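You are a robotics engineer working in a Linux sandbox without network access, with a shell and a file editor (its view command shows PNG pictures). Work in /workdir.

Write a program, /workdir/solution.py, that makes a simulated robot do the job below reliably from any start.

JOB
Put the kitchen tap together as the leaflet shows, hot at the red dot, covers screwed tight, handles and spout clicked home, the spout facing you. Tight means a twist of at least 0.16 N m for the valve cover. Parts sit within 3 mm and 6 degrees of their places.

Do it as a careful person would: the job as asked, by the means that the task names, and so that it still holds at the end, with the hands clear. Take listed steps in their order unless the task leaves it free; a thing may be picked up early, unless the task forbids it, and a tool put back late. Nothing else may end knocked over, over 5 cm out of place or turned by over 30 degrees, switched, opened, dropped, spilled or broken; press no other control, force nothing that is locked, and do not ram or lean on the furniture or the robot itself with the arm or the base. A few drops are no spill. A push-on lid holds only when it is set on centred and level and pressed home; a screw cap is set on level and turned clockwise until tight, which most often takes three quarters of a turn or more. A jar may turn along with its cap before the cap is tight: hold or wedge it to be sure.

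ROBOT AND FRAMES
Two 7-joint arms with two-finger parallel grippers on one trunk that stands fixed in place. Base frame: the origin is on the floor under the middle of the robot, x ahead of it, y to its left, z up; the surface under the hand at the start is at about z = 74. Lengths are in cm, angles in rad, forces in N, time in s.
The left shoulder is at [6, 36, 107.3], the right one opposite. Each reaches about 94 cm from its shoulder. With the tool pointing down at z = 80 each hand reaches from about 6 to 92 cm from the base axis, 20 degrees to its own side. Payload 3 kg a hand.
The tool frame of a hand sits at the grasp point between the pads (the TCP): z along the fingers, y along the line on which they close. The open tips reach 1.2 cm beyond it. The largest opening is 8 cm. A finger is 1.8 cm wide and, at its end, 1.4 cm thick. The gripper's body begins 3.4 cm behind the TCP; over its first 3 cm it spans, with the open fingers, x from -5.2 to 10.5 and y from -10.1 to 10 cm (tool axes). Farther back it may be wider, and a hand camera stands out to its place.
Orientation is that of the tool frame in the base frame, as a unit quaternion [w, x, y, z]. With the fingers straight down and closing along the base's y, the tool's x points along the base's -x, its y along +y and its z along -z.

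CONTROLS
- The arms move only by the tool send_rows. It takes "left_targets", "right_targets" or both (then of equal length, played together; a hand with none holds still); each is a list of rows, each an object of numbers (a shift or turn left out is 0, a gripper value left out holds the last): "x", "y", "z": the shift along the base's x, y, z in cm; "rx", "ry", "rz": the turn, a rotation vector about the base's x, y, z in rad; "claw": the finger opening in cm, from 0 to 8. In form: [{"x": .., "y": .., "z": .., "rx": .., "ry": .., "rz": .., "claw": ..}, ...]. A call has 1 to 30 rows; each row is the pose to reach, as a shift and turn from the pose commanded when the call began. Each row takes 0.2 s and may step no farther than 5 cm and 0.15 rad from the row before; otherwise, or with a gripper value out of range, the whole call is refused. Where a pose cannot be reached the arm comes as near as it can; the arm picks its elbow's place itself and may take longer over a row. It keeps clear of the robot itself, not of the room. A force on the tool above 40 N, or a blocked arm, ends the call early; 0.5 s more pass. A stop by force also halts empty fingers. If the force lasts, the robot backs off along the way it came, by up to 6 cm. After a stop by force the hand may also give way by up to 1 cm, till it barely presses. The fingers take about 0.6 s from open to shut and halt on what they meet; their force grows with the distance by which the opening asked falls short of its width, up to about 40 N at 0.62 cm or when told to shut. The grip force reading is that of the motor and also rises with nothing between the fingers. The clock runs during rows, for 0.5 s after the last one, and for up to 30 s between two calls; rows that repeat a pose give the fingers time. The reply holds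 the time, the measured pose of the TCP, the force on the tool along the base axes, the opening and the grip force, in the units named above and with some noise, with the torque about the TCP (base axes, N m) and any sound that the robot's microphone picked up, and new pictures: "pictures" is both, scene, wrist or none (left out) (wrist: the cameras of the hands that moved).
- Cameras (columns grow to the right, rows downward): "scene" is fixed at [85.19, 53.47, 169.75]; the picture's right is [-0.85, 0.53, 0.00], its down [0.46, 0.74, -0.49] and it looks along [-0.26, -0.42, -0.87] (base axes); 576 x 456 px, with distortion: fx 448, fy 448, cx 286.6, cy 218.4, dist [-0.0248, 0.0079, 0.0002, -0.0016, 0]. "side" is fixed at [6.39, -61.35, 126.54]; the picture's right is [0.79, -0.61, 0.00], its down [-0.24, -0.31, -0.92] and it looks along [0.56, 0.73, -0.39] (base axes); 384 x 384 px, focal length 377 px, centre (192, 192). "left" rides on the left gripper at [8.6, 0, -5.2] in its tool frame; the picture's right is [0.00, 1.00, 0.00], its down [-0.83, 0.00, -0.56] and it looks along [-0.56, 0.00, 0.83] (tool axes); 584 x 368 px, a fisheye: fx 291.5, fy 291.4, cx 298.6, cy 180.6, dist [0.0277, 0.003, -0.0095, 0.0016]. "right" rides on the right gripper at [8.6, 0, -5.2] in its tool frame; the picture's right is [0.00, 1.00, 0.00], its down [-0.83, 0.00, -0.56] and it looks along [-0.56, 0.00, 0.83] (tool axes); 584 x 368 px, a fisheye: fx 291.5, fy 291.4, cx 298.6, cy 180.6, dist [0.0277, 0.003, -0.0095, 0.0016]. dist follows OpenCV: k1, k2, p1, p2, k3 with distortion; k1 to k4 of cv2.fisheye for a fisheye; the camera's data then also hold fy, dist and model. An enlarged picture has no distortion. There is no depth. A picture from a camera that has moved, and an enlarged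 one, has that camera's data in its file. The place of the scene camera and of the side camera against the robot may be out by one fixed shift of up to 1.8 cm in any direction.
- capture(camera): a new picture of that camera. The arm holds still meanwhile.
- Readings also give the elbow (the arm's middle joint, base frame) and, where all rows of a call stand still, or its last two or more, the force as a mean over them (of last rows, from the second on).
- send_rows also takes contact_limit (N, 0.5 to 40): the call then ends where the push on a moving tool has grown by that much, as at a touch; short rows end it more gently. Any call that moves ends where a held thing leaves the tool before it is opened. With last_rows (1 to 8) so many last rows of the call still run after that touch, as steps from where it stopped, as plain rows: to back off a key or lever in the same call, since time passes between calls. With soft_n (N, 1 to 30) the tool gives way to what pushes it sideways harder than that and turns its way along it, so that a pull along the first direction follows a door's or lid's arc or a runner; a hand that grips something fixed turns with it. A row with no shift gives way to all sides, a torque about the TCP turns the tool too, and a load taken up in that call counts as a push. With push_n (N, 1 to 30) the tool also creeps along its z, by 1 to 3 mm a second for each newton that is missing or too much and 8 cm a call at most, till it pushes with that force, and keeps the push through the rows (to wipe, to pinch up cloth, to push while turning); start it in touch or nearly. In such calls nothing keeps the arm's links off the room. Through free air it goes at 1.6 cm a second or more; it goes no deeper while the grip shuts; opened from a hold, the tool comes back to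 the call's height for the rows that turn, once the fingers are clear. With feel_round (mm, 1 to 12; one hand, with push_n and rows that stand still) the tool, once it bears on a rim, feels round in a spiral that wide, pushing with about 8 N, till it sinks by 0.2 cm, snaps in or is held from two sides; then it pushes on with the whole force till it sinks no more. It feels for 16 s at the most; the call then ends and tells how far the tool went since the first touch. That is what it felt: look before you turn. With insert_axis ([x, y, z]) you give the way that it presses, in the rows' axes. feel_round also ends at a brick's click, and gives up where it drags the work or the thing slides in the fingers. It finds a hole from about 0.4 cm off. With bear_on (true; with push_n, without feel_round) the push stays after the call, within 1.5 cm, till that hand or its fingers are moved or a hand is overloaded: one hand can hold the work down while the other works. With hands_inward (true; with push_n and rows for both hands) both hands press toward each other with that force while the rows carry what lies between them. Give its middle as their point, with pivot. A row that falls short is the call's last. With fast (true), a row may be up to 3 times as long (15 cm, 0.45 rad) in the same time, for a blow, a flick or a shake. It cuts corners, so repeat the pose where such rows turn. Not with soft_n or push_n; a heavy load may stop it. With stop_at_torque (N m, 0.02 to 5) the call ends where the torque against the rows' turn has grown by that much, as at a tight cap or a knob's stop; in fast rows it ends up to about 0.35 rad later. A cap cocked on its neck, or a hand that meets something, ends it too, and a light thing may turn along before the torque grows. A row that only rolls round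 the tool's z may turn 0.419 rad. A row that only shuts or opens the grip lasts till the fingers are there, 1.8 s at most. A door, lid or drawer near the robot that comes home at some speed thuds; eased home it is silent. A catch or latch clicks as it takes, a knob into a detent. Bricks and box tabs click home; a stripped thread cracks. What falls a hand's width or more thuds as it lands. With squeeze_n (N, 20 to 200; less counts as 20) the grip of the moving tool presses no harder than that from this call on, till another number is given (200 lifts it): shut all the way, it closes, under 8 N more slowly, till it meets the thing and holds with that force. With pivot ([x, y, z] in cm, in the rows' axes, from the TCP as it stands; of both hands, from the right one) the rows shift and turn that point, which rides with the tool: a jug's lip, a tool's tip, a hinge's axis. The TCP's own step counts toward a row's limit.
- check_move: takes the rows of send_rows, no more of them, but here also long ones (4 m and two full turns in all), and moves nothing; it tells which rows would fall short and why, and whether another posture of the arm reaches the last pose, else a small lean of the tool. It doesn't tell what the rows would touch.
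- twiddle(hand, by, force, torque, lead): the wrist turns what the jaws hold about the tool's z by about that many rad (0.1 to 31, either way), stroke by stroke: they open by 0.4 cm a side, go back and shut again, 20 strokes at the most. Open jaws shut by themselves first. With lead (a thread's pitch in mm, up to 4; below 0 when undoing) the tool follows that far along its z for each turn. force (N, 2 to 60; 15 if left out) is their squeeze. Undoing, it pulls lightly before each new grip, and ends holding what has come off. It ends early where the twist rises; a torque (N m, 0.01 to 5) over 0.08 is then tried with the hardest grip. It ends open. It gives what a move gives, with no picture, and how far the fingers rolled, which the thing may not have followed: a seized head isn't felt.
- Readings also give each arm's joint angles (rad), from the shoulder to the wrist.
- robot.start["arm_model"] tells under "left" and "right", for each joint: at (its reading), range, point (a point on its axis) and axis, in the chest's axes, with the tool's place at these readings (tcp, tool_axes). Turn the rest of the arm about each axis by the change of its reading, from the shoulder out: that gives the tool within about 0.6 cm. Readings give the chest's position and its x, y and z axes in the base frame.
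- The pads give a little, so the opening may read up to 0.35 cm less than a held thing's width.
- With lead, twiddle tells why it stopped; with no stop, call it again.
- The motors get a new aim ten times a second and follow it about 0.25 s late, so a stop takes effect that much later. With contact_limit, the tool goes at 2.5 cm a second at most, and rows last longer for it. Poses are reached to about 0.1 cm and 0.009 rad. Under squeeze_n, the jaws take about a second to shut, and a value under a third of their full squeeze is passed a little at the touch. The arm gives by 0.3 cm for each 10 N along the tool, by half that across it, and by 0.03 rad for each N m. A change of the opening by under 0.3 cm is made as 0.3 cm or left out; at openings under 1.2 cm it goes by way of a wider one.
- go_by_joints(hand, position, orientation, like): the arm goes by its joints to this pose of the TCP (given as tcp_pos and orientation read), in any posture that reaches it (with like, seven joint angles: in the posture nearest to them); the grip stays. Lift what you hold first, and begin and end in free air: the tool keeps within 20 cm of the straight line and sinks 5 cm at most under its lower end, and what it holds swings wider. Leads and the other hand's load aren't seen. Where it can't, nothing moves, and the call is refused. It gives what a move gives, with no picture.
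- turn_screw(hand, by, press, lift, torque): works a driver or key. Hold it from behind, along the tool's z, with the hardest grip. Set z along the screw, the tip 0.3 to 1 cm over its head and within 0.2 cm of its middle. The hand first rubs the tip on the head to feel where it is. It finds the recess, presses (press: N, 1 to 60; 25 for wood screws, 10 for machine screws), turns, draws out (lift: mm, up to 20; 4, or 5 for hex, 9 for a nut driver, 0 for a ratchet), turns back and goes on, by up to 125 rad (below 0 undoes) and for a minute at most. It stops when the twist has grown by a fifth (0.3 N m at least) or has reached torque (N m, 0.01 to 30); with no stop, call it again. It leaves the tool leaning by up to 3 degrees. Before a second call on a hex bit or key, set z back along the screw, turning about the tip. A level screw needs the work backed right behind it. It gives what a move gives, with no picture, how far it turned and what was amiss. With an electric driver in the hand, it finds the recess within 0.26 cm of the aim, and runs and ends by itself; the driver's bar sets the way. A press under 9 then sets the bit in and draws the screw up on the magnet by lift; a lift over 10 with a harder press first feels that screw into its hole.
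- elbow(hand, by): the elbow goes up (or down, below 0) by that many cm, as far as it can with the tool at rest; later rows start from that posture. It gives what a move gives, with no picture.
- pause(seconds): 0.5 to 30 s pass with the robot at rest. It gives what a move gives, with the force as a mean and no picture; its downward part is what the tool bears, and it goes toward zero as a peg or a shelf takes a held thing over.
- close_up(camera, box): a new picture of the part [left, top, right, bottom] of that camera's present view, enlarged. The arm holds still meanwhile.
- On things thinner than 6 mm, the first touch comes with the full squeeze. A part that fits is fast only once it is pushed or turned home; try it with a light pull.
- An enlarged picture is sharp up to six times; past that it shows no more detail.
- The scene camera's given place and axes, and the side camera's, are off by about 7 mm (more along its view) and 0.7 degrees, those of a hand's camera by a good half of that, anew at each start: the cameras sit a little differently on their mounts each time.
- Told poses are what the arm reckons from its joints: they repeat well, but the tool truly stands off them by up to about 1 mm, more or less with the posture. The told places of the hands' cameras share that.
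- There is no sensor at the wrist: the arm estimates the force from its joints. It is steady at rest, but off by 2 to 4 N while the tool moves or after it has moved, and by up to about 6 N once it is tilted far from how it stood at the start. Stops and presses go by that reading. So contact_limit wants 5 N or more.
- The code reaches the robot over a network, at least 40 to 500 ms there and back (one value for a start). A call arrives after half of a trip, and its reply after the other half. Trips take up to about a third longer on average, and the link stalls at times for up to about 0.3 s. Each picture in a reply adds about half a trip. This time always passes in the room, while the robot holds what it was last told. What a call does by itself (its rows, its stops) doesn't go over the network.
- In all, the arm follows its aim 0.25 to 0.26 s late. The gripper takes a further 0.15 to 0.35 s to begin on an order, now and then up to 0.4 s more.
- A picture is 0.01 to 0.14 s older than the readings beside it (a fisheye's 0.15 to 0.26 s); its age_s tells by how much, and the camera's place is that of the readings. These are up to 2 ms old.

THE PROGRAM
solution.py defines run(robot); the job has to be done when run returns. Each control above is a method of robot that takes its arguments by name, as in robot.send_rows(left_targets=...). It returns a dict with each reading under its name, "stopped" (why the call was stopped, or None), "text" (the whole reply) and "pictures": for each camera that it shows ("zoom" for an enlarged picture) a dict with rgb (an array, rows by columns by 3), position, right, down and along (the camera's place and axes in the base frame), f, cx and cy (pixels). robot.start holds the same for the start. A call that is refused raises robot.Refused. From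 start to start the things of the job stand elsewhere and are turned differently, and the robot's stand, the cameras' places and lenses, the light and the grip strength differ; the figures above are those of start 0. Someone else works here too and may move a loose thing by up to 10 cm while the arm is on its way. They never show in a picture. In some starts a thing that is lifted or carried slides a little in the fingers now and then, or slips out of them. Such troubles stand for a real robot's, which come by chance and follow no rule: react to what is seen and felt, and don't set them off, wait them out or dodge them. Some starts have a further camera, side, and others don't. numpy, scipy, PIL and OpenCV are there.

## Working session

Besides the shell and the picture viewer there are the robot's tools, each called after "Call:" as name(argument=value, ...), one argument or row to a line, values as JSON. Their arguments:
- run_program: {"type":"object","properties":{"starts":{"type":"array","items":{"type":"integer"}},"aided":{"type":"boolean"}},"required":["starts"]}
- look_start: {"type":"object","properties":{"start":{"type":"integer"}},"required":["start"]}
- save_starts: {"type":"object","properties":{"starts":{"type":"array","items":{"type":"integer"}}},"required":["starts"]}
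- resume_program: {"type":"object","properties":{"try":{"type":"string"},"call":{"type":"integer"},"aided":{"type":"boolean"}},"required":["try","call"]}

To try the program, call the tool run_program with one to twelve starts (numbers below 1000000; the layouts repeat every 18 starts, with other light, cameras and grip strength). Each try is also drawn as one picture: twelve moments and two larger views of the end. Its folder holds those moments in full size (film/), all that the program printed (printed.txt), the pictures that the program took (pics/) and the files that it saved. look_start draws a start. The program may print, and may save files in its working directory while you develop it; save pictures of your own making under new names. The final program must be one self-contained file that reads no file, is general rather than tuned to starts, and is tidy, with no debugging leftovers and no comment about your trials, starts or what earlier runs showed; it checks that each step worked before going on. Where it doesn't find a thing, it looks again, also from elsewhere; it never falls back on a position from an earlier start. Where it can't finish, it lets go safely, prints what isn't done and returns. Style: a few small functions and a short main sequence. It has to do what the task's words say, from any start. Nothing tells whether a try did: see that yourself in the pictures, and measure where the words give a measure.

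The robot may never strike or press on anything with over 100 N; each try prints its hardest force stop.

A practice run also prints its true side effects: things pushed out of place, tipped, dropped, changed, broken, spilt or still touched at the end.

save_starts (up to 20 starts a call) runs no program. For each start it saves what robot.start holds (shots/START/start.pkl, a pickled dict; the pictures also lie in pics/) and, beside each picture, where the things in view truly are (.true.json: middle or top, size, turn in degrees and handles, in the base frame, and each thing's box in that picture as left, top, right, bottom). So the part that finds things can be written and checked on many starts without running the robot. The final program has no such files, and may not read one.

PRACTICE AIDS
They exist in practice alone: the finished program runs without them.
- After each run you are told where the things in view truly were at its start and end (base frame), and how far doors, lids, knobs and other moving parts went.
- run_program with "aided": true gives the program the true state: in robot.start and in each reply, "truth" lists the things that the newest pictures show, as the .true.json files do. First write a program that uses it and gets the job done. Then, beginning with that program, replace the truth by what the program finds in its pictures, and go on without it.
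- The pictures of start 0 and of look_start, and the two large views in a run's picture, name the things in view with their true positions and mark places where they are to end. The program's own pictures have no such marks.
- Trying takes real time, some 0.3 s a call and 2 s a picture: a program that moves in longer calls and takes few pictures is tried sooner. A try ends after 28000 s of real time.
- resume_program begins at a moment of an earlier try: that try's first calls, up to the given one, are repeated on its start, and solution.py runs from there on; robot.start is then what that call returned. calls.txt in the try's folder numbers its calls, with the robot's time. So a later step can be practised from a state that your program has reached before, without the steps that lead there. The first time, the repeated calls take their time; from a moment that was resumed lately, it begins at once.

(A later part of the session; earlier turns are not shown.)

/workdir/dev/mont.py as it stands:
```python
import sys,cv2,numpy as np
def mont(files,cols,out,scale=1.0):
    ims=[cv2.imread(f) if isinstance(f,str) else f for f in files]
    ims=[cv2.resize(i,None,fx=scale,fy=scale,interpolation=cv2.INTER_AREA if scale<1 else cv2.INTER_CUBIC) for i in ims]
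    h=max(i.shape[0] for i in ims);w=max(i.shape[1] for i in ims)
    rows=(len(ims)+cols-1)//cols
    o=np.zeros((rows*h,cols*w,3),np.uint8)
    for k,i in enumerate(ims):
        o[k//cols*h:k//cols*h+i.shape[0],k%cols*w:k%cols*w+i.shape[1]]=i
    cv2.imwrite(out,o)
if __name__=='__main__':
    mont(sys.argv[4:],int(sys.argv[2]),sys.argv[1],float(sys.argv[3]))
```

View /workdir/dev/a.png

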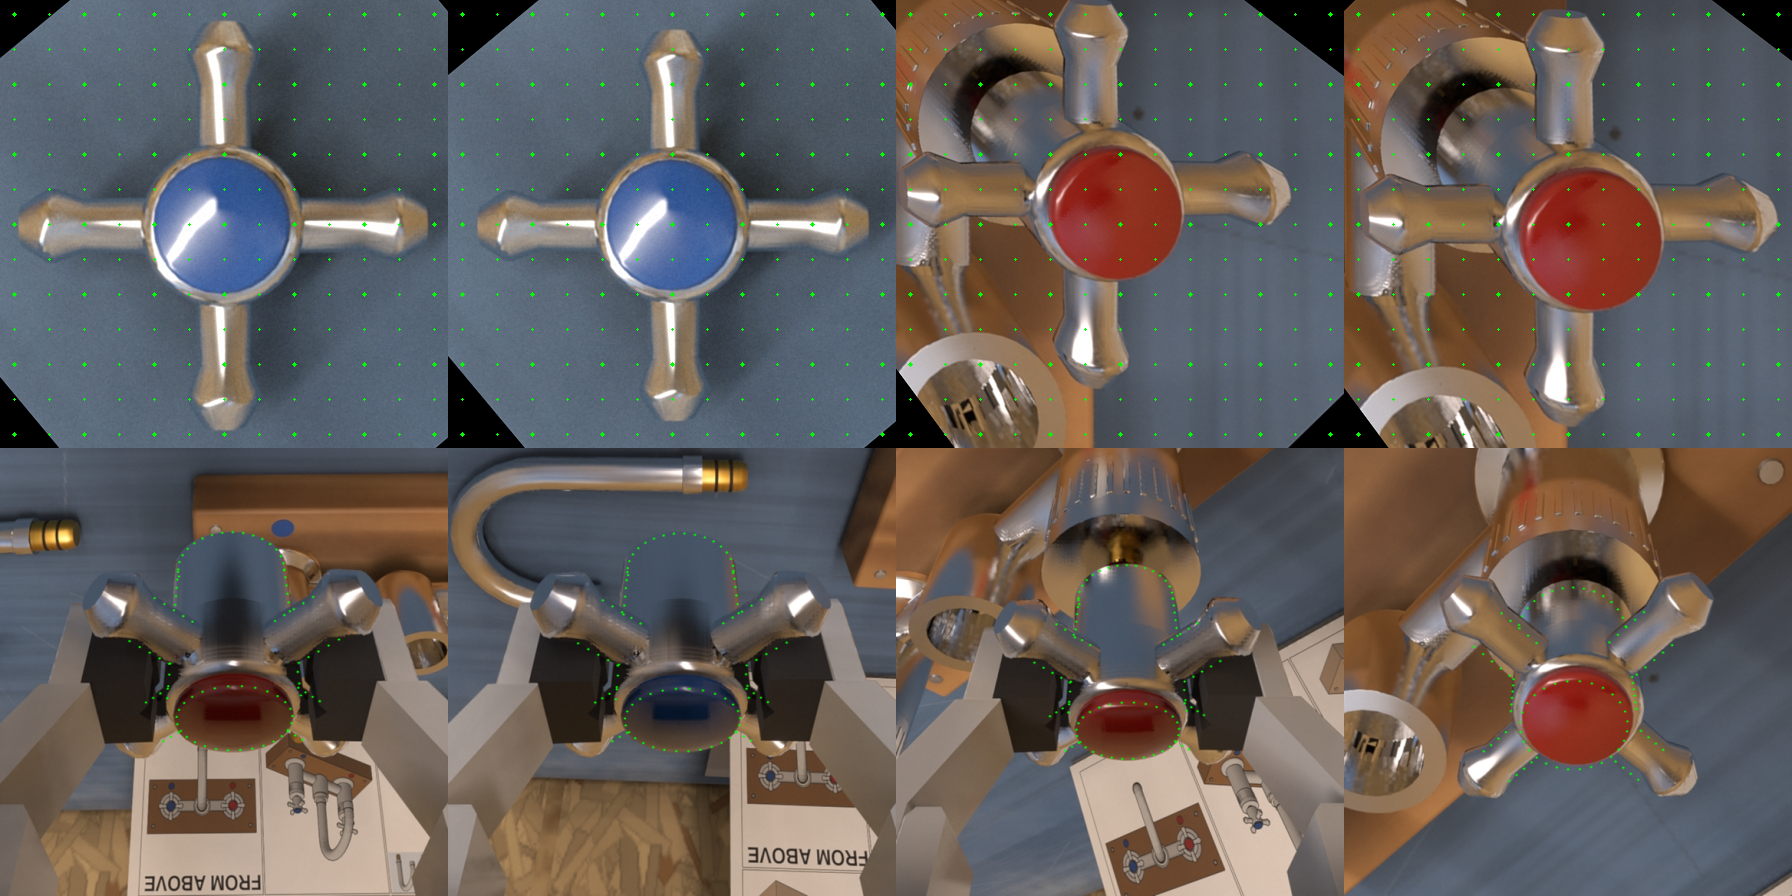

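```bash
cd /workdir; ls; ls dev dev/src runs; cat dev/src/10_geometry.py; cat dev/src/30_vision.py; cat dev/tools.py
```

```text
dev
pics
runs
shots
solution.py
start0
dev:
a.png
b.png
c.png
cal0.npy
cal0b.npy
e1.py
fit0.py
kin.py
lib0.py
m1.py
m2.py
m3.py
m4.py
m5.py
mont.py
pk.py
src
tools.py

dev/src:
10_geometry.py
30_vision.py

runs:
002_start0
003_start0
004_start0
005_start0
006_start0
007_start0
008_start0
009_start0
"""Assemble the kitchen tap: valves, covers, handles, bush and spout, in the leaflet's order.

Lengths are in cm. A pose is a 4 x 4 matrix. A part's frame has its origin at the foot and z along its axis;
the tap's frame lies on the table under the middle socket, with x pointing away from the robot.
"""
from dataclasses import dataclass, field

import cv2
import numpy as np
from scipy.optimize import least_squares
from scipy.spatial.transform import Rotation

TABLE = 74.0
X, Y, Z = np.eye(3)


class Trouble(Exception):
    """A step did not work."""


# ---------------------------------------------------------------- poses

def pose(at=(0, 0, 0), turn=(0, 0, 0)):
    T = np.eye(4)
    T[:3, :3], T[:3, 3] = Rotation.from_rotvec(turn).as_matrix(), at
    return T


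def spin(angle):
    return pose(turn=angle * Z)


def apply(T, points):
    return np.asarray(points, float) @ T[:3, :3].T + T[:3, 3]


def inv(T):
    return np.linalg.inv(T)


def rotvec(T):
    return Rotation.from_matrix(T[:3, :3]).as_rotvec()


def unit(v):
    return v / np.maximum(np.linalg.norm(v, axis=-1, keepdims=True), 1e-9)


def lean(T):
    """Angle between a frame's z and the vertical."""
    return np.arccos(np.clip(T[2, 2], -1, 1))


# ---------------------------------------------------------------- shapes

@dataclass
class Rod:
    """A cylinder from a to b. rims names the ends that show as circles; sides, whether its flanks show."""
    a: np.ndarray
    b: np.ndarray
    r: float
    bore: float = 0.0
    rims: str = "ab"
    sides: bool = True

    def ring(self, centre, r, step=0.2):
        axis = unit(self.b - self.a)
        u = unit(np.cross(axis, X if abs(axis[0]) < 0.9 else Y))
        t = np.linspace(0, 2 * np.pi, max(12, int(2 * np.pi * r / step)), endpoint=False)[:, None]
        out = np.cos(t) * u + np.sin(t) * np.cross(axis, u)
        return centre + r * out, np.cross(axis, out)

    def hull(self):
        return np.vstack([self.ring(end, self.r, 0.5)[0] for end in (self.a, self.b)])

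    def hides(self, points, eye):
        """Which of the points lie in or behind this rod."""
        length = np.linalg.norm(self.b - self.a)
        axis, p, d = (self.b - self.a) / length, points - self.a, unit(eye - points)
        pz, dz = p @ axis, d @ axis + 1e-9
        p, d = p - np.outer(pz, axis), d - np.outer(dz, axis)
        dd = (d * d).sum(1) + 1e-9
        middle = -(p * d).sum(1) / dd
        half2 = middle ** 2 - ((p * p).sum(1) - (self.r - 0.03) ** 2) / dd
        half = np.sqrt(np.maximum(half2, 0))
        ends = np.sort([(0.02 - pz) / dz, (length - 0.02 - pz) / dz], axis=0)
        return np.maximum(np.maximum(middle - half, ends[0]), 0) < np.minimum(middle + half, ends[1])


def upright(r, z0, z1, x=0.0, y=0.0, **looks):
    return Rod(np.array([x, y, z0]), np.array([x, y, z1]), r, **looks)


def line(a, b, step=0.2):
    n = max(1, round(np.linalg.norm(b - a) / step))
    return a + np.outer((np.arange(n) + 0.5) / n, b - a), np.tile(unit(b - a), (n, 1))


class Shape:
    """A rigid thing made of rods, with further straight edges."""

    def __init__(self, rods, edges=()):
        self.rods = rods
        self.hull = np.vstack([rod.hull() for rod in rods])
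        self.middle = (self.hull.min(0) + self.hull.max(0)) / 2
        self.radius = np.linalg.norm(self.hull - self.middle, axis=1).max()
        self.creases = [line(a, b) for a, b in edges]
        for rod in rods:
            self.creases += [rod.ring(getattr(rod, end), r) for end in rod.rims for r in (rod.r, rod.bore) if r]

    def outline(self, T, eye):
        """Points and tangents, in the thing's frame, of the edges that an eye sees with the thing at T."""
        eye, pieces = apply(inv(T), eye), list(self.creases)
        for rod in self.rods:
            axis = unit(rod.b - rod.a)
            across = np.cross(axis, eye - rod.a)
            ratio = rod.r / max(np.linalg.norm(across), 1e-6)
            if rod.sides and ratio < 0.3:
                side, near = unit(across), np.cross(unit(across), axis)
                for shift in (ratio * near + sign * np.sqrt(1 - ratio ** 2) * side for sign in (1, -1)):
                    pieces.append(line(rod.a + rod.r * shift, rod.b + rod.r * shift))
        points, tangents = (np.vstack(column) for column in zip(*pieces))
        seen = ~np.any([rod.hides(points, eye) for rod in self.rods], axis=0)
        return points[seen], tangents[seen]


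# ---------------------------------------------------------------- pictures

class Picture:
    """A picture with its lens and the camera's pose (x right, y down, z along)."""

    def __init__(self, data, mount=np.eye(4)):
        self.rgb, self.fisheye = data["rgb"], data.get("model") == "fisheye"
        self.focal = np.array([data["f"], data.get("fy", data["f"])])
        self.centre, self.dist = np.array([data["cx"], data["cy"]]), data.get("dist")
        self.told = pose(data["position"])
        self.told[:3, :3] = np.column_stack([data["right"], data["down"], data["along"]])
        self.pose = self.told @ mount
        self.smooth = cv2.GaussianBlur(self.rgb.astype(np.float32), (0, 0), 1.0)
        self.fields = {}

    @property
    def eye(self):
        return self.pose[:3, 3]

    def bend(self, angle):
        return 1 + sum(k * angle ** (2 * i + 2) for i, k in enumerate(self.dist))

    def project(self, points):
        p = (points - self.eye) @ self.pose[:3, :3]
        if not self.fisheye:
            return self.centre + self.focal * p[..., :2] / np.maximum(p[..., 2:], 1e-3)
        angle = np.arctan2(np.linalg.norm(p[..., :2], axis=-1, keepdims=True), p[..., 2:])
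        return self.centre + self.focal * unit(p[..., :2]) * angle * self.bend(angle)

    def meet(self, pixel, point, normal=Z):
        """Where the ray through a pixel meets a plane."""
        q = (np.asarray(pixel, float) - self.centre) / self.focal
        if self.fisheye:
            angle = bent = np.linalg.norm(q, axis=-1, keepdims=True)
            for _ in range(6):
                angle = bent / self.bend(angle)
            q = unit(q) * np.tan(np.minimum(angle, 1.5))
        ray = np.concatenate([q, np.ones_like(q[..., :1])], axis=-1) @ self.pose[:3, :3].T
        return self.eye + ray * ((point - self.eye) @ normal / (ray @ normal))[..., None]

    def scale(self, point):
        """Pixels per cm at a point."""
        return self.focal[0] / max((point - self.eye) @ self.pose[:3, 2], 1.0)

    def shows(self, pixels, border=2):
        return np.all((pixels > border) & (pixels < np.array(self.rgb.shape[1::-1]) - border), axis=-1)

    def colours(self, pixels):
        pixels = np.atleast_3d(pixels).astype(np.float32) if pixels.ndim == 3 else pixels[None].astype(np.float32)
        return cv2.remap(self.smooth, pixels, None, cv2.INTER_LINEAR, borderMode=cv2.BORDER_REPLICATE)

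    def trace(self, T, points, tangents):
        """Pixels and unit normals of an outline."""
        pixels = self.project(apply(T, points))
        along = unit(self.project(apply(T, points + 0.01 * tangents)) - pixels)
        return pixels, along[:, ::-1] * [1, -1]

    def edge_field(self, shrink):
        """Edge directions (doubled angles, of length up to 1) in the picture shrunk by a factor."""
        if shrink not in self.fields:
            small = cv2.GaussianBlur(self.rgb.astype(np.float32), (0, 0), 0.7 * shrink)[::shrink, ::shrink]
            gy, gx = np.gradient(small, axis=(0, 1))
            energy = (gx * gx + gy * gy).sum(2)
            doubled = np.dstack([(gx * gx - gy * gy).sum(2), 2 * (gx * gy).sum(2)])
            around = cv2.GaussianBlur(energy, (0, 0), 2.0)
            self.fields[shrink] = doubled / (0.6 * energy + 0.4 * around + 6 * np.median(energy) + 4)[..., None]
        return self.fields[shrink]

    def nearest_edges(self, pixels, normals, reach):
        """The clearest edge within reach pixels along each normal, and whether there is one."""
        steps = np.arange(-reach - 1, reach + 1.1, 0.5)
        profile = self.colours(pixels[:, None] + normals[:, None] * steps[:, None])
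        slope, steps = np.linalg.norm(profile[:, 2:] - profile[:, :-2], axis=2), steps[1:-1]
        best = np.argmax((slope * (1 - 0.7 * (steps / (reach + 1)) ** 2))[:, 1:-1], axis=1) + 1
        before, peak, after = (slope[np.arange(len(best)), best + k] for k in (-1, 0, 1))
        offset = steps[best] + 0.5 * np.clip(0.5 * (before - after) / np.minimum(before - 2 * peak + after, -1e-6), -1, 1)
        return pixels + normals * offset[:, None], self.shows(pixels, reach) & (peak > 3)


def agreement(picture, T, outline, shrink, reach=0):
    """How well an outline lies on the picture's edges (up to 1), for each shift within reach shrunk pixels."""
    pixels, normals = picture.trace(T, *outline)
    edges = np.pad(picture.edge_field(shrink), ((1, 1), (1, 1), (0, 0)))
    doubled = np.column_stack([normals[:, 0] ** 2 - normals[:, 1] ** 2, 2 * normals[:, 0] * normals[:, 1]])
    cells = np.round(pixels / shrink).astype(int)[:, :, None] + np.arange(-reach, reach + 1) + 1
    columns, rows = np.clip(cells[:, 0], 0, edges.shape[1] - 1), np.clip(cells[:, 1], 0, edges.shape[0] - 1)
    return np.einsum("nijk,nk->ij", edges[rows[:, :, None], columns[:, None, :]], doubled) / len(pixels)


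def search(picture, shape, guesses, reach, normal=Z):
    """The guesses, each shifted by up to reach in a plane to where it suits the picture, best first."""
    found = []
    for T in guesses:
        middle = apply(T, shape.middle)
        shrink = max(1, round(picture.scale(middle) * 0.08))
        cells = int(np.ceil(reach * picture.scale(middle) / shrink))
        scores = agreement(picture, T, shape.outline(T, picture.eye), shrink, cells)
        shift = (np.array(np.unravel_index(scores.argmax(), scores.shape))[::-1] - cells) * shrink
        found.append((scores.max(), pose(picture.meet(picture.project(middle) + shift, middle, normal) - middle) @ T))
    return sorted(found, key=lambda item: -item[0])


def fit_edges(views, spread, reaches=(0.16, 0.08, 0.04, 0.03)):
    """Numbers, near 0 by their spread, for which the outlines lie on edges.

    views(numbers) lists (picture, shape, pose) and may move the pictures' cameras.
    """
    spread = np.asarray(spread, float)
    x = np.zeros(len(spread))
    for reach in reaches:
        targets = []
        for picture, shape, T in views(x * spread):
            points, tangents = shape.outline(T, picture.eye)
            pixels, normals = picture.trace(T, points, tangents)
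            width = max(2, round(reach * picture.scale(apply(T, shape.middle))))
            edges, valid = picture.nearest_edges(pixels, normals, width)
            targets.append((points[valid], edges[valid], normals[valid] / (0.3 * width)))

        def misses(x):
            rows = [((picture.project(apply(T, points)) - edges) * normals).sum(1)
                    for (picture, _, T), (points, edges, normals) in zip(views(x * spread), targets)]
            rows = np.concatenate(rows)
            return np.r_[np.sign(rows) * np.sqrt(np.log1p(rows ** 2)), x]

        x = least_squares(misses, x, max_nfev=8).x
    views(x * spread)
    return x * spread


def refine(pictures, shape, T, spread, axes=np.eye(4)):
    """The pose near T that suits the pictures, and its score. spread: three shifts and three turns along axes."""
    pivot = axes.copy()
    pivot[:3, 3] = apply(T, shape.middle)
    rest = inv(pivot) @ T
    x = fit_edges(lambda x: [(picture, shape, pivot @ pose(x[:3], x[3:]) @ rest) for picture in pictures], spread)
    T = pivot @ pose(x[:3], x[3:]) @ rest
    return float(np.mean([score(picture, shape, T) for picture in pictures])), T


def score(picture, shape, T):
    shrink = max(1, round(picture.scale(apply(T, shape.middle)) * 0.035))
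    return agreement(picture, T, shape.outline(T, picture.eye), shrink)[0, 0]


import sys,glob,json,pickle,cv2,numpy as np
sys.path.insert(0,'/workdir/dev')
from mont import mont
np.set_printoptions(precision=3,suppress=True,linewidth=160)
def source(): return ''.join(open(f).read() for f in sorted(glob.glob('/workdir/dev/src/*.py')))
import types
S=types.ModuleType('S');sys.modules['S']=S
for f in sorted(glob.glob('/workdir/dev/src/*.py')): exec(compile(open(f).read(),f,'exec'),S.__dict__)
globals().update({k:v for k,v in S.__dict__.items() if not k.startswith('__')})
def overlay(pic,items,scale=1,text=None):
    im=cv2.resize(pic.rgb[...,::-1].copy(),None,fx=scale,fy=scale,interpolation=cv2.INTER_CUBIC)
    for shape,T in items:
        for u,v in (pic.project(apply(T,shape.outline(T,pic.eye)[0]))+.5)*scale-.5:
            if abs(u)<5000 and abs(v)<5000: cv2.circle(im,(int(u*16),int(v*16)),14,(0,255,0),-1,cv2.LINE_AA,4)
    if text: cv2.putText(im,text,(5,22),0,.7,(0,255,255),2)
    return im
def loadpic(path):
    d=json.load(open(path.replace('.png','.json')));d={k:(np.array(v) if isinstance(v,list) else v) for k,v in d.items()}
    d['rgb']=cv2.imread(path)[...,::-1].copy();return d
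```

```bash
cd /workdir; cat dev/lib0.py; cat dev/kin.py; cat dev/m5.py; cat dev/fit0.py
```

```text
import numpy as np, cv2, pickle
from scipy.spatial.transform import Rotation as Rot
DOWN=np.diag([-1.,1.,-1.])
def rz(a): return Rot.from_rotvec([0,0,a]).as_matrix()
def rv(v): return Rot.from_rotvec(v).as_matrix()
def project(pic,P):
    P=np.asarray(P,float)
    d=P-pic['position']
    x,y,z=d@pic['right'],d@pic['down'],d@pic['along']
    m=pic.get('model')
    if m=='fisheye':
        r=np.hypot(x,y);th=np.arctan2(r,z);k=pic['dist']
        s=th*(1+k[0]*th**2+k[1]*th**4+k[2]*th**6+k[3]*th**8)/np.maximum(r,1e-9)
        u,v=x*s,y*s
    else:
        u,v=x/z,y/z
        if m=='radial':
            k=pic['dist'];r2=u*u+v*v;g=1+k[0]*r2+k[1]*r2**2
            u,v=u*g+2*k[2]*u*v+k[3]*(r2+2*u*u),v*g+k[2]*(r2+2*v*v)+2*k[3]*u*v
    return np.stack([pic['cx']+pic['f']*u,pic['cy']+pic.get('fy',pic['f'])*v],-1)
class Arm:
    def __init__(s,robot,side):
        s.robot=robot;s.side=side;s.r=robot.start;s.lens=None
        p=robot.start.get('pictures',{}).get(side)
        s.lens=dict(f=291.5,fy=291.4,cx=298.6,cy=180.6,dist=[0.0277,0.003,-0.0095,0.0016],model='fisheye')
        s.n=0
    @property
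    def p(s): return np.array(s.r[s.side+'_tcp_pos'])
    @property
    def R(s):
        w,x,y,z=s.r[s.side+'_orientation'];return Rot.from_quat([x,y,z,w]).as_matrix()
    @property
    def F(s): return np.array(s.r[s.side+'_ft_force'])
    @property
    def T(s): return np.array(s.r[s.side+'_torque'])
    @property
    def opening(s): return s.r[s.side+'_opening']
    def rows(s,rows,**k):
        s.r=s.robot.send_rows(**{s.side+'_targets':rows},**k);return s.r
    def mk(s,d,w=(0,0,0),step=4.,turn=.13,claw=None,n=None):
        d=np.array(d,float);w=np.array(w,float)
        n=n or max(1,int(np.ceil(max(np.linalg.norm(d)/step,np.linalg.norm(w)/turn))))
        out=[]
        for i in range(1,n+1):
            r=dict(zip(('x','y','z','rx','ry','rz'),map(float,np.r_[d,w]*i/n)))
            if claw is not None:r['claw']=claw
            out.append(r)
        return out
    def goto(s,p,R=None,step=4.,claw=None,**k):
        w=np.zeros(3) if R is None else Rot.from_matrix(R@s.R.T).as_rotvec()
        r=s.rows(s.mk(np.array(p)-s.p,w,step,claw=claw),**k)
        return r
    def by(s,d,w=(0,0,0),step=4.,claw=None,turn=.13,**k):
        r=s.rows(s.mk(d,w,step,turn,claw=claw),**k)
        return r
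    def claw(s,c,**k): return s.rows([{'claw':c}],**k)
    def cam(s):
        R=s.R
        return dict(s.lens,position=s.p+R@[8.6,0,-5.2],right=R@[0,1,0],down=R@[-.8273,0,-.5618],along=R@[-.5618,0,.8273])
    def zoom(s,P,half,name=None):
        c=s.cam();u,v=project(c,P);h=max(half/np.linalg.norm(P-c['position'])*291,20)
        box=[int(max(0,u-h)),int(max(0,v-h)),int(min(584,u+h)),int(min(368,v+h))]
        r=s.robot.close_up(camera=s.side,box=box);pic=r['pictures']['zoom']
        if name: pickle.dump(dict(pic,tcp=s.p,R=s.R,box=box),open(name+'.pkl','wb'))
        return pic
    def view(s,P,dist,yaw=0,pitch=0):
        "camera axis through P; pitch 0 = tool straight down, -0.597 = camera straight down"
        R=rz(yaw)@rv([0,-pitch,0])@DOWN
        return s.goto(np.array(P)-R@(np.array([8.6,0,-5.2])+dist*np.array([-.5618,0,.8273])),R)
    def say(s,t=''):
        print(t,'t',s.r['time_s'],'p',s.p,'tilt',np.round(Rot.from_matrix(s.R@DOWN.T).as_rotvec(),3),'F',s.F,'T',s.T,'open',s.opening,s.r[s.side+'_grasp_force'],(s.r['stopped'] or '')[:90],[l[:200] for l in s.r['text'].split('\n') if not l.startswith(('left_','right_','chest','time_s','stopped in')) and 'joints allow' not in l])
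def truth(r,name): return [t for t in r['truth'] if t['name']==name]
def ray(pic,uv):
    uv=np.asarray(uv,float)
    a=(uv[...,0]-pic['cx'])/pic['f'];b=(uv[...,1]-pic['cy'])/pic.get('fy',pic['f'])
    if pic.get('model')=='fisheye':
        k=pic['dist'];rd=np.hypot(a,b);th=rd.copy()
        for _ in range(8): th=rd/(1+k[0]*th**2+k[1]*th**4+k[2]*th**6+k[3]*th**8)
        s=np.sin(th)/np.maximum(rd,1e-9);a,b,c=a*s,b*s,np.cos(th)
    else: c=np.ones_like(a)
    d=a[...,None]*pic['right']+b[...,None]*pic['down']+c[...,None]*pic['along']
    return d/np.linalg.norm(d,axis=-1,keepdims=True)
def onplane(pic,uv,z):
    d=ray(pic,uv);return pic['position']+d*((z-pic['position'][2])/d[...,2])[...,None]
from lib0 import *
from scipy.optimize import least_squares
np.set_printoptions(precision=2,suppress=True,linewidth=150)
d=pickle.load(open('/workdir/shots/0/start.pkl','rb'));AM=d['arm_model']
def fk(side,q):
    m=AM[side];R=np.eye(3);t=np.zeros(3)
    for a,p,dq in zip(m['axis'],m['point'],np.array(q)-m['at']):
        Q=rv(np.array(a)*dq);p=np.array(p);t=t+R@(p-Q@p);R=R@Q
    return R@m['tcp']+t+[0,0,107.3],R@np.array(m['tool_axes']).T
def ik(side,p,R,q0,w=.05):
    lo,hi=np.array(AM[side]['range']).T
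    def f(q):
        a,B=fk(side,q);return np.r_[a-p,20*Rot.from_matrix(B@R.T).as_rotvec(),w*(q-q0)*[1,1,3,1,1,1,1]]
    s=least_squares(f,np.clip(q0,lo+.01,hi-.01),bounds=(lo,hi),max_nfev=60);return s.x,np.linalg.norm(s.fun[:6])
def path(side,poses,q):
    p0,R0=fk(side,q)
    for p,R in poses:
        w=Rot.from_matrix(R@R0.T).as_rotvec();e=0
        for t in np.linspace(0,1,7)[1:]:
            q,err=ik(side,p0+(np.array(p)-p0)*t,rv(w*t)@R0,q);e=max(e,err)
        print('  ',q,round(e,2));p0,R0=np.array(p),R
    return q
if __name__=='__main__':
    print(AM['right']['range'])
    for G,M in (([64,-19,75.4],[64.5,14,95]),([78,-36,75.4],[77,-3,95]),([66,-38,75.4],[64,-5,95])):
      for lean in (.35,):
        for sgn in (1,-1):
            print(G,sgn);q=np.array(AM['right']['at'])
            Rg=rv([lean,0,0])@rz(np.pi/2)@DOWN
            Rf=rv(np.pi*np.array([0,1,-1])/2**.5)@Rg
            up=np.array([G[0]-5,G[1],105.])
            path('right',[(G,Rg),(up,Rg),(up,rv([.7,0,0])@rz(np.pi/2+sgn*1.57)@DOWN),(np.array(M)+[0,-10,10],Rf),(M,Rf)],q)
exec(open('m4.py').read().split("mk=dict")[0])
def side(p,c,half=3.2,k=70):
    "resample on the vertical plane through c that faces the camera"
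    n=unit((p.eye-c)*[1,1,0]);u=np.cross(Z,n);g=np.arange(-half*k,half*k)/k
    P=c+g[None,:,None]*u-g[:,None,None]*Z
    im=cv2.remap(p.rgb,p.project(P).astype(np.float32),None,cv2.INTER_CUBIC)[...,::-1].copy();return grid(im,half,k)
def top(p,c,yaw,half=3.2,k=70):
    g=np.arange(-half*k,half*k)/k;R=spin(yaw)
    P=c+g[None,:,None]*R[:3,0]-g[:,None,None]*R[:3,1]
    im=cv2.remap(p.rgb,p.project(P).astype(np.float32),None,cv2.INTER_CUBIC)[...,::-1].copy();return grid(im,half,k)
def grid(im,half,k):
    for t in np.arange(-3,3.1,.5):
        for s in np.arange(-3,3.1,.5): cv2.circle(im,(int((half+t)*k),int((half+s)*k)),2 if t%1==0 and s%1==0 else 1,(0,255,0),-1)
    return im
p=L('003','handle1',MR);ims=[top(p,np.array([50.8,-12.5,76.3]),np.radians(-40)),top(p,np.array([50.8,-12.5,77.1]),np.radians(-40))]
p=L('008','hot_done');ims+=[top(p,np.array([64.55,21.49,90.1]),0),top(p,np.array([64.55,21.49,89.3]),0)]
mont(ims,4,'a.png',1)
def H(d): return Shape([upright(d[0],0,d[1],rims='a'),upright(d[2],d[1],d[3],rims='b',sides=False)]+[Rod(d[4]*Z+s*1.1*a,d[4]*Z+s*2.1*a,d[5],rims='') for a in (X,Y) for s in (1,-1)])
d=[1.07,2.9,.9,3.1,2.3,.36]
lst=[(L('008','hot_held'),2.4,45),(L('008','cold_held'),2.4,-40),(L('008','hot_in'),2.4,0)]
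lst=[(p,pose(p.tool[:3,3]-h*Z,np.radians(y)*Z)) for p,h,y in lst]+[(L('008','hot_done'),pose([64.55,21.49,87]))]
mont([overlay(p,[(H(d),T)]) for p,T in lst],4,'b.png',448/584)
mont(['a.png','b.png'],1,'a.png')
from lib0 import *
from scipy.optimize import least_squares
def corr(pic,m):
    C=np.stack([pic['right'],pic['down'],pic['along']],1);D=C@rv(m[3:])
    return dict(pic,position=pic['position']+C@m[:3],right=D[:,0],down=D[:,1],along=D[:,2])
def circle(c,r,n=72,a0=0,a1=2*np.pi,B=np.eye(3)):
    a=np.linspace(a0,a1,n,endpoint=False)
    P=np.array(c)+r*np.c_[np.cos(a),np.sin(a),0*a]@B.T;T=np.c_[-np.sin(a),np.cos(a),0*a]@B.T
    return P,T
def normals(pic,P,T):
    uv=project(pic,P);t=project(pic,P+.01*T)-uv;t/=np.linalg.norm(t,axis=1,keepdims=True)
    return uv,np.c_[t[:,1],-t[:,0]]
def snap(pic,uv,n,reach):
    if 'sm' not in pic: pic['sm']=cv2.GaussianBlur(pic['rgb'].astype(np.float32),(0,0),.8)
    s=np.arange(-reach-1,reach+1.01,.5)
    q=(uv[:,None]+n[:,None]*s[None,:,None]).astype(np.float32)
    pr=cv2.remap(pic['sm'],q[...,0],q[...,1],cv2.INTER_LINEAR,borderMode=cv2.BORDER_REPLICATE)
    g=np.linalg.norm(pr[:,2:]-pr[:,:-2],axis=2);s=s[1:-1]
    k=np.argmax((g*(1-.6*(s/(reach+1))**2))[:,1:-1],1)+1;i=np.arange(len(k))
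    a,b,c=g[i,k-1],g[i,k],g[i,k+1]
    off=s[k]+.5*np.clip(.5*(a-c)/np.minimum(a-2*b+c,-1e-6),-1,1)
    h,w=pic['rgb'].shape[:2]
    ok=(uv[:,0]>reach)&(uv[:,0]<w-reach)&(uv[:,1]>reach)&(uv[:,1]<h-reach)&(b>3)
    return uv+n*off[:,None],ok
def fit(model,x0,reaches=(10,6,4,3,2,2),prior=None,verbose=True):
    "model(x) -> list of (pic(with corrected pose),raw pic,P,T)"
    x=np.array(x0,float)
    for reach in reaches:
        obs=[]
        for pic,raw,P,T in model(x):
            uv,n=normals(pic,P,T);e,ok=snap(raw,uv,n,reach);obs.append((e,n,ok))
        def res(x):
            r=[(((project(pic,P)-e)*n).sum(1))[ok] for (pic,raw,P,T),(e,n,ok) in zip(model(x),obs)]
            if prior: r.append(prior(x))
            return np.concatenate(r)
        s=least_squares(res,x,loss='cauchy',f_scale=max(reach/4,.5),max_nfev=12,x_scale='jac');x=s.x
    if verbose: print('median res',np.median(abs(s.fun)).round(3),'n',len(s.fun))
    return x
def draw(items,scale=1):
    ims={}
    for pic,raw,P,T in items:
        im=ims.setdefault(id(raw),cv2.resize(raw['rgb'][...,::-1].copy(),None,fx=scale,fy=scale,interpolation=cv2.INTER_CUBIC))
        for u,v in (project(pic,P)+.5)*scale-.5:
            if abs(u)<5000 and abs(v)<5000: cv2.circle(im,(int(u*16),int(v*16)),10,(0,255,0),-1,cv2.LINE_AA,4)
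    return list(ims.values())
```

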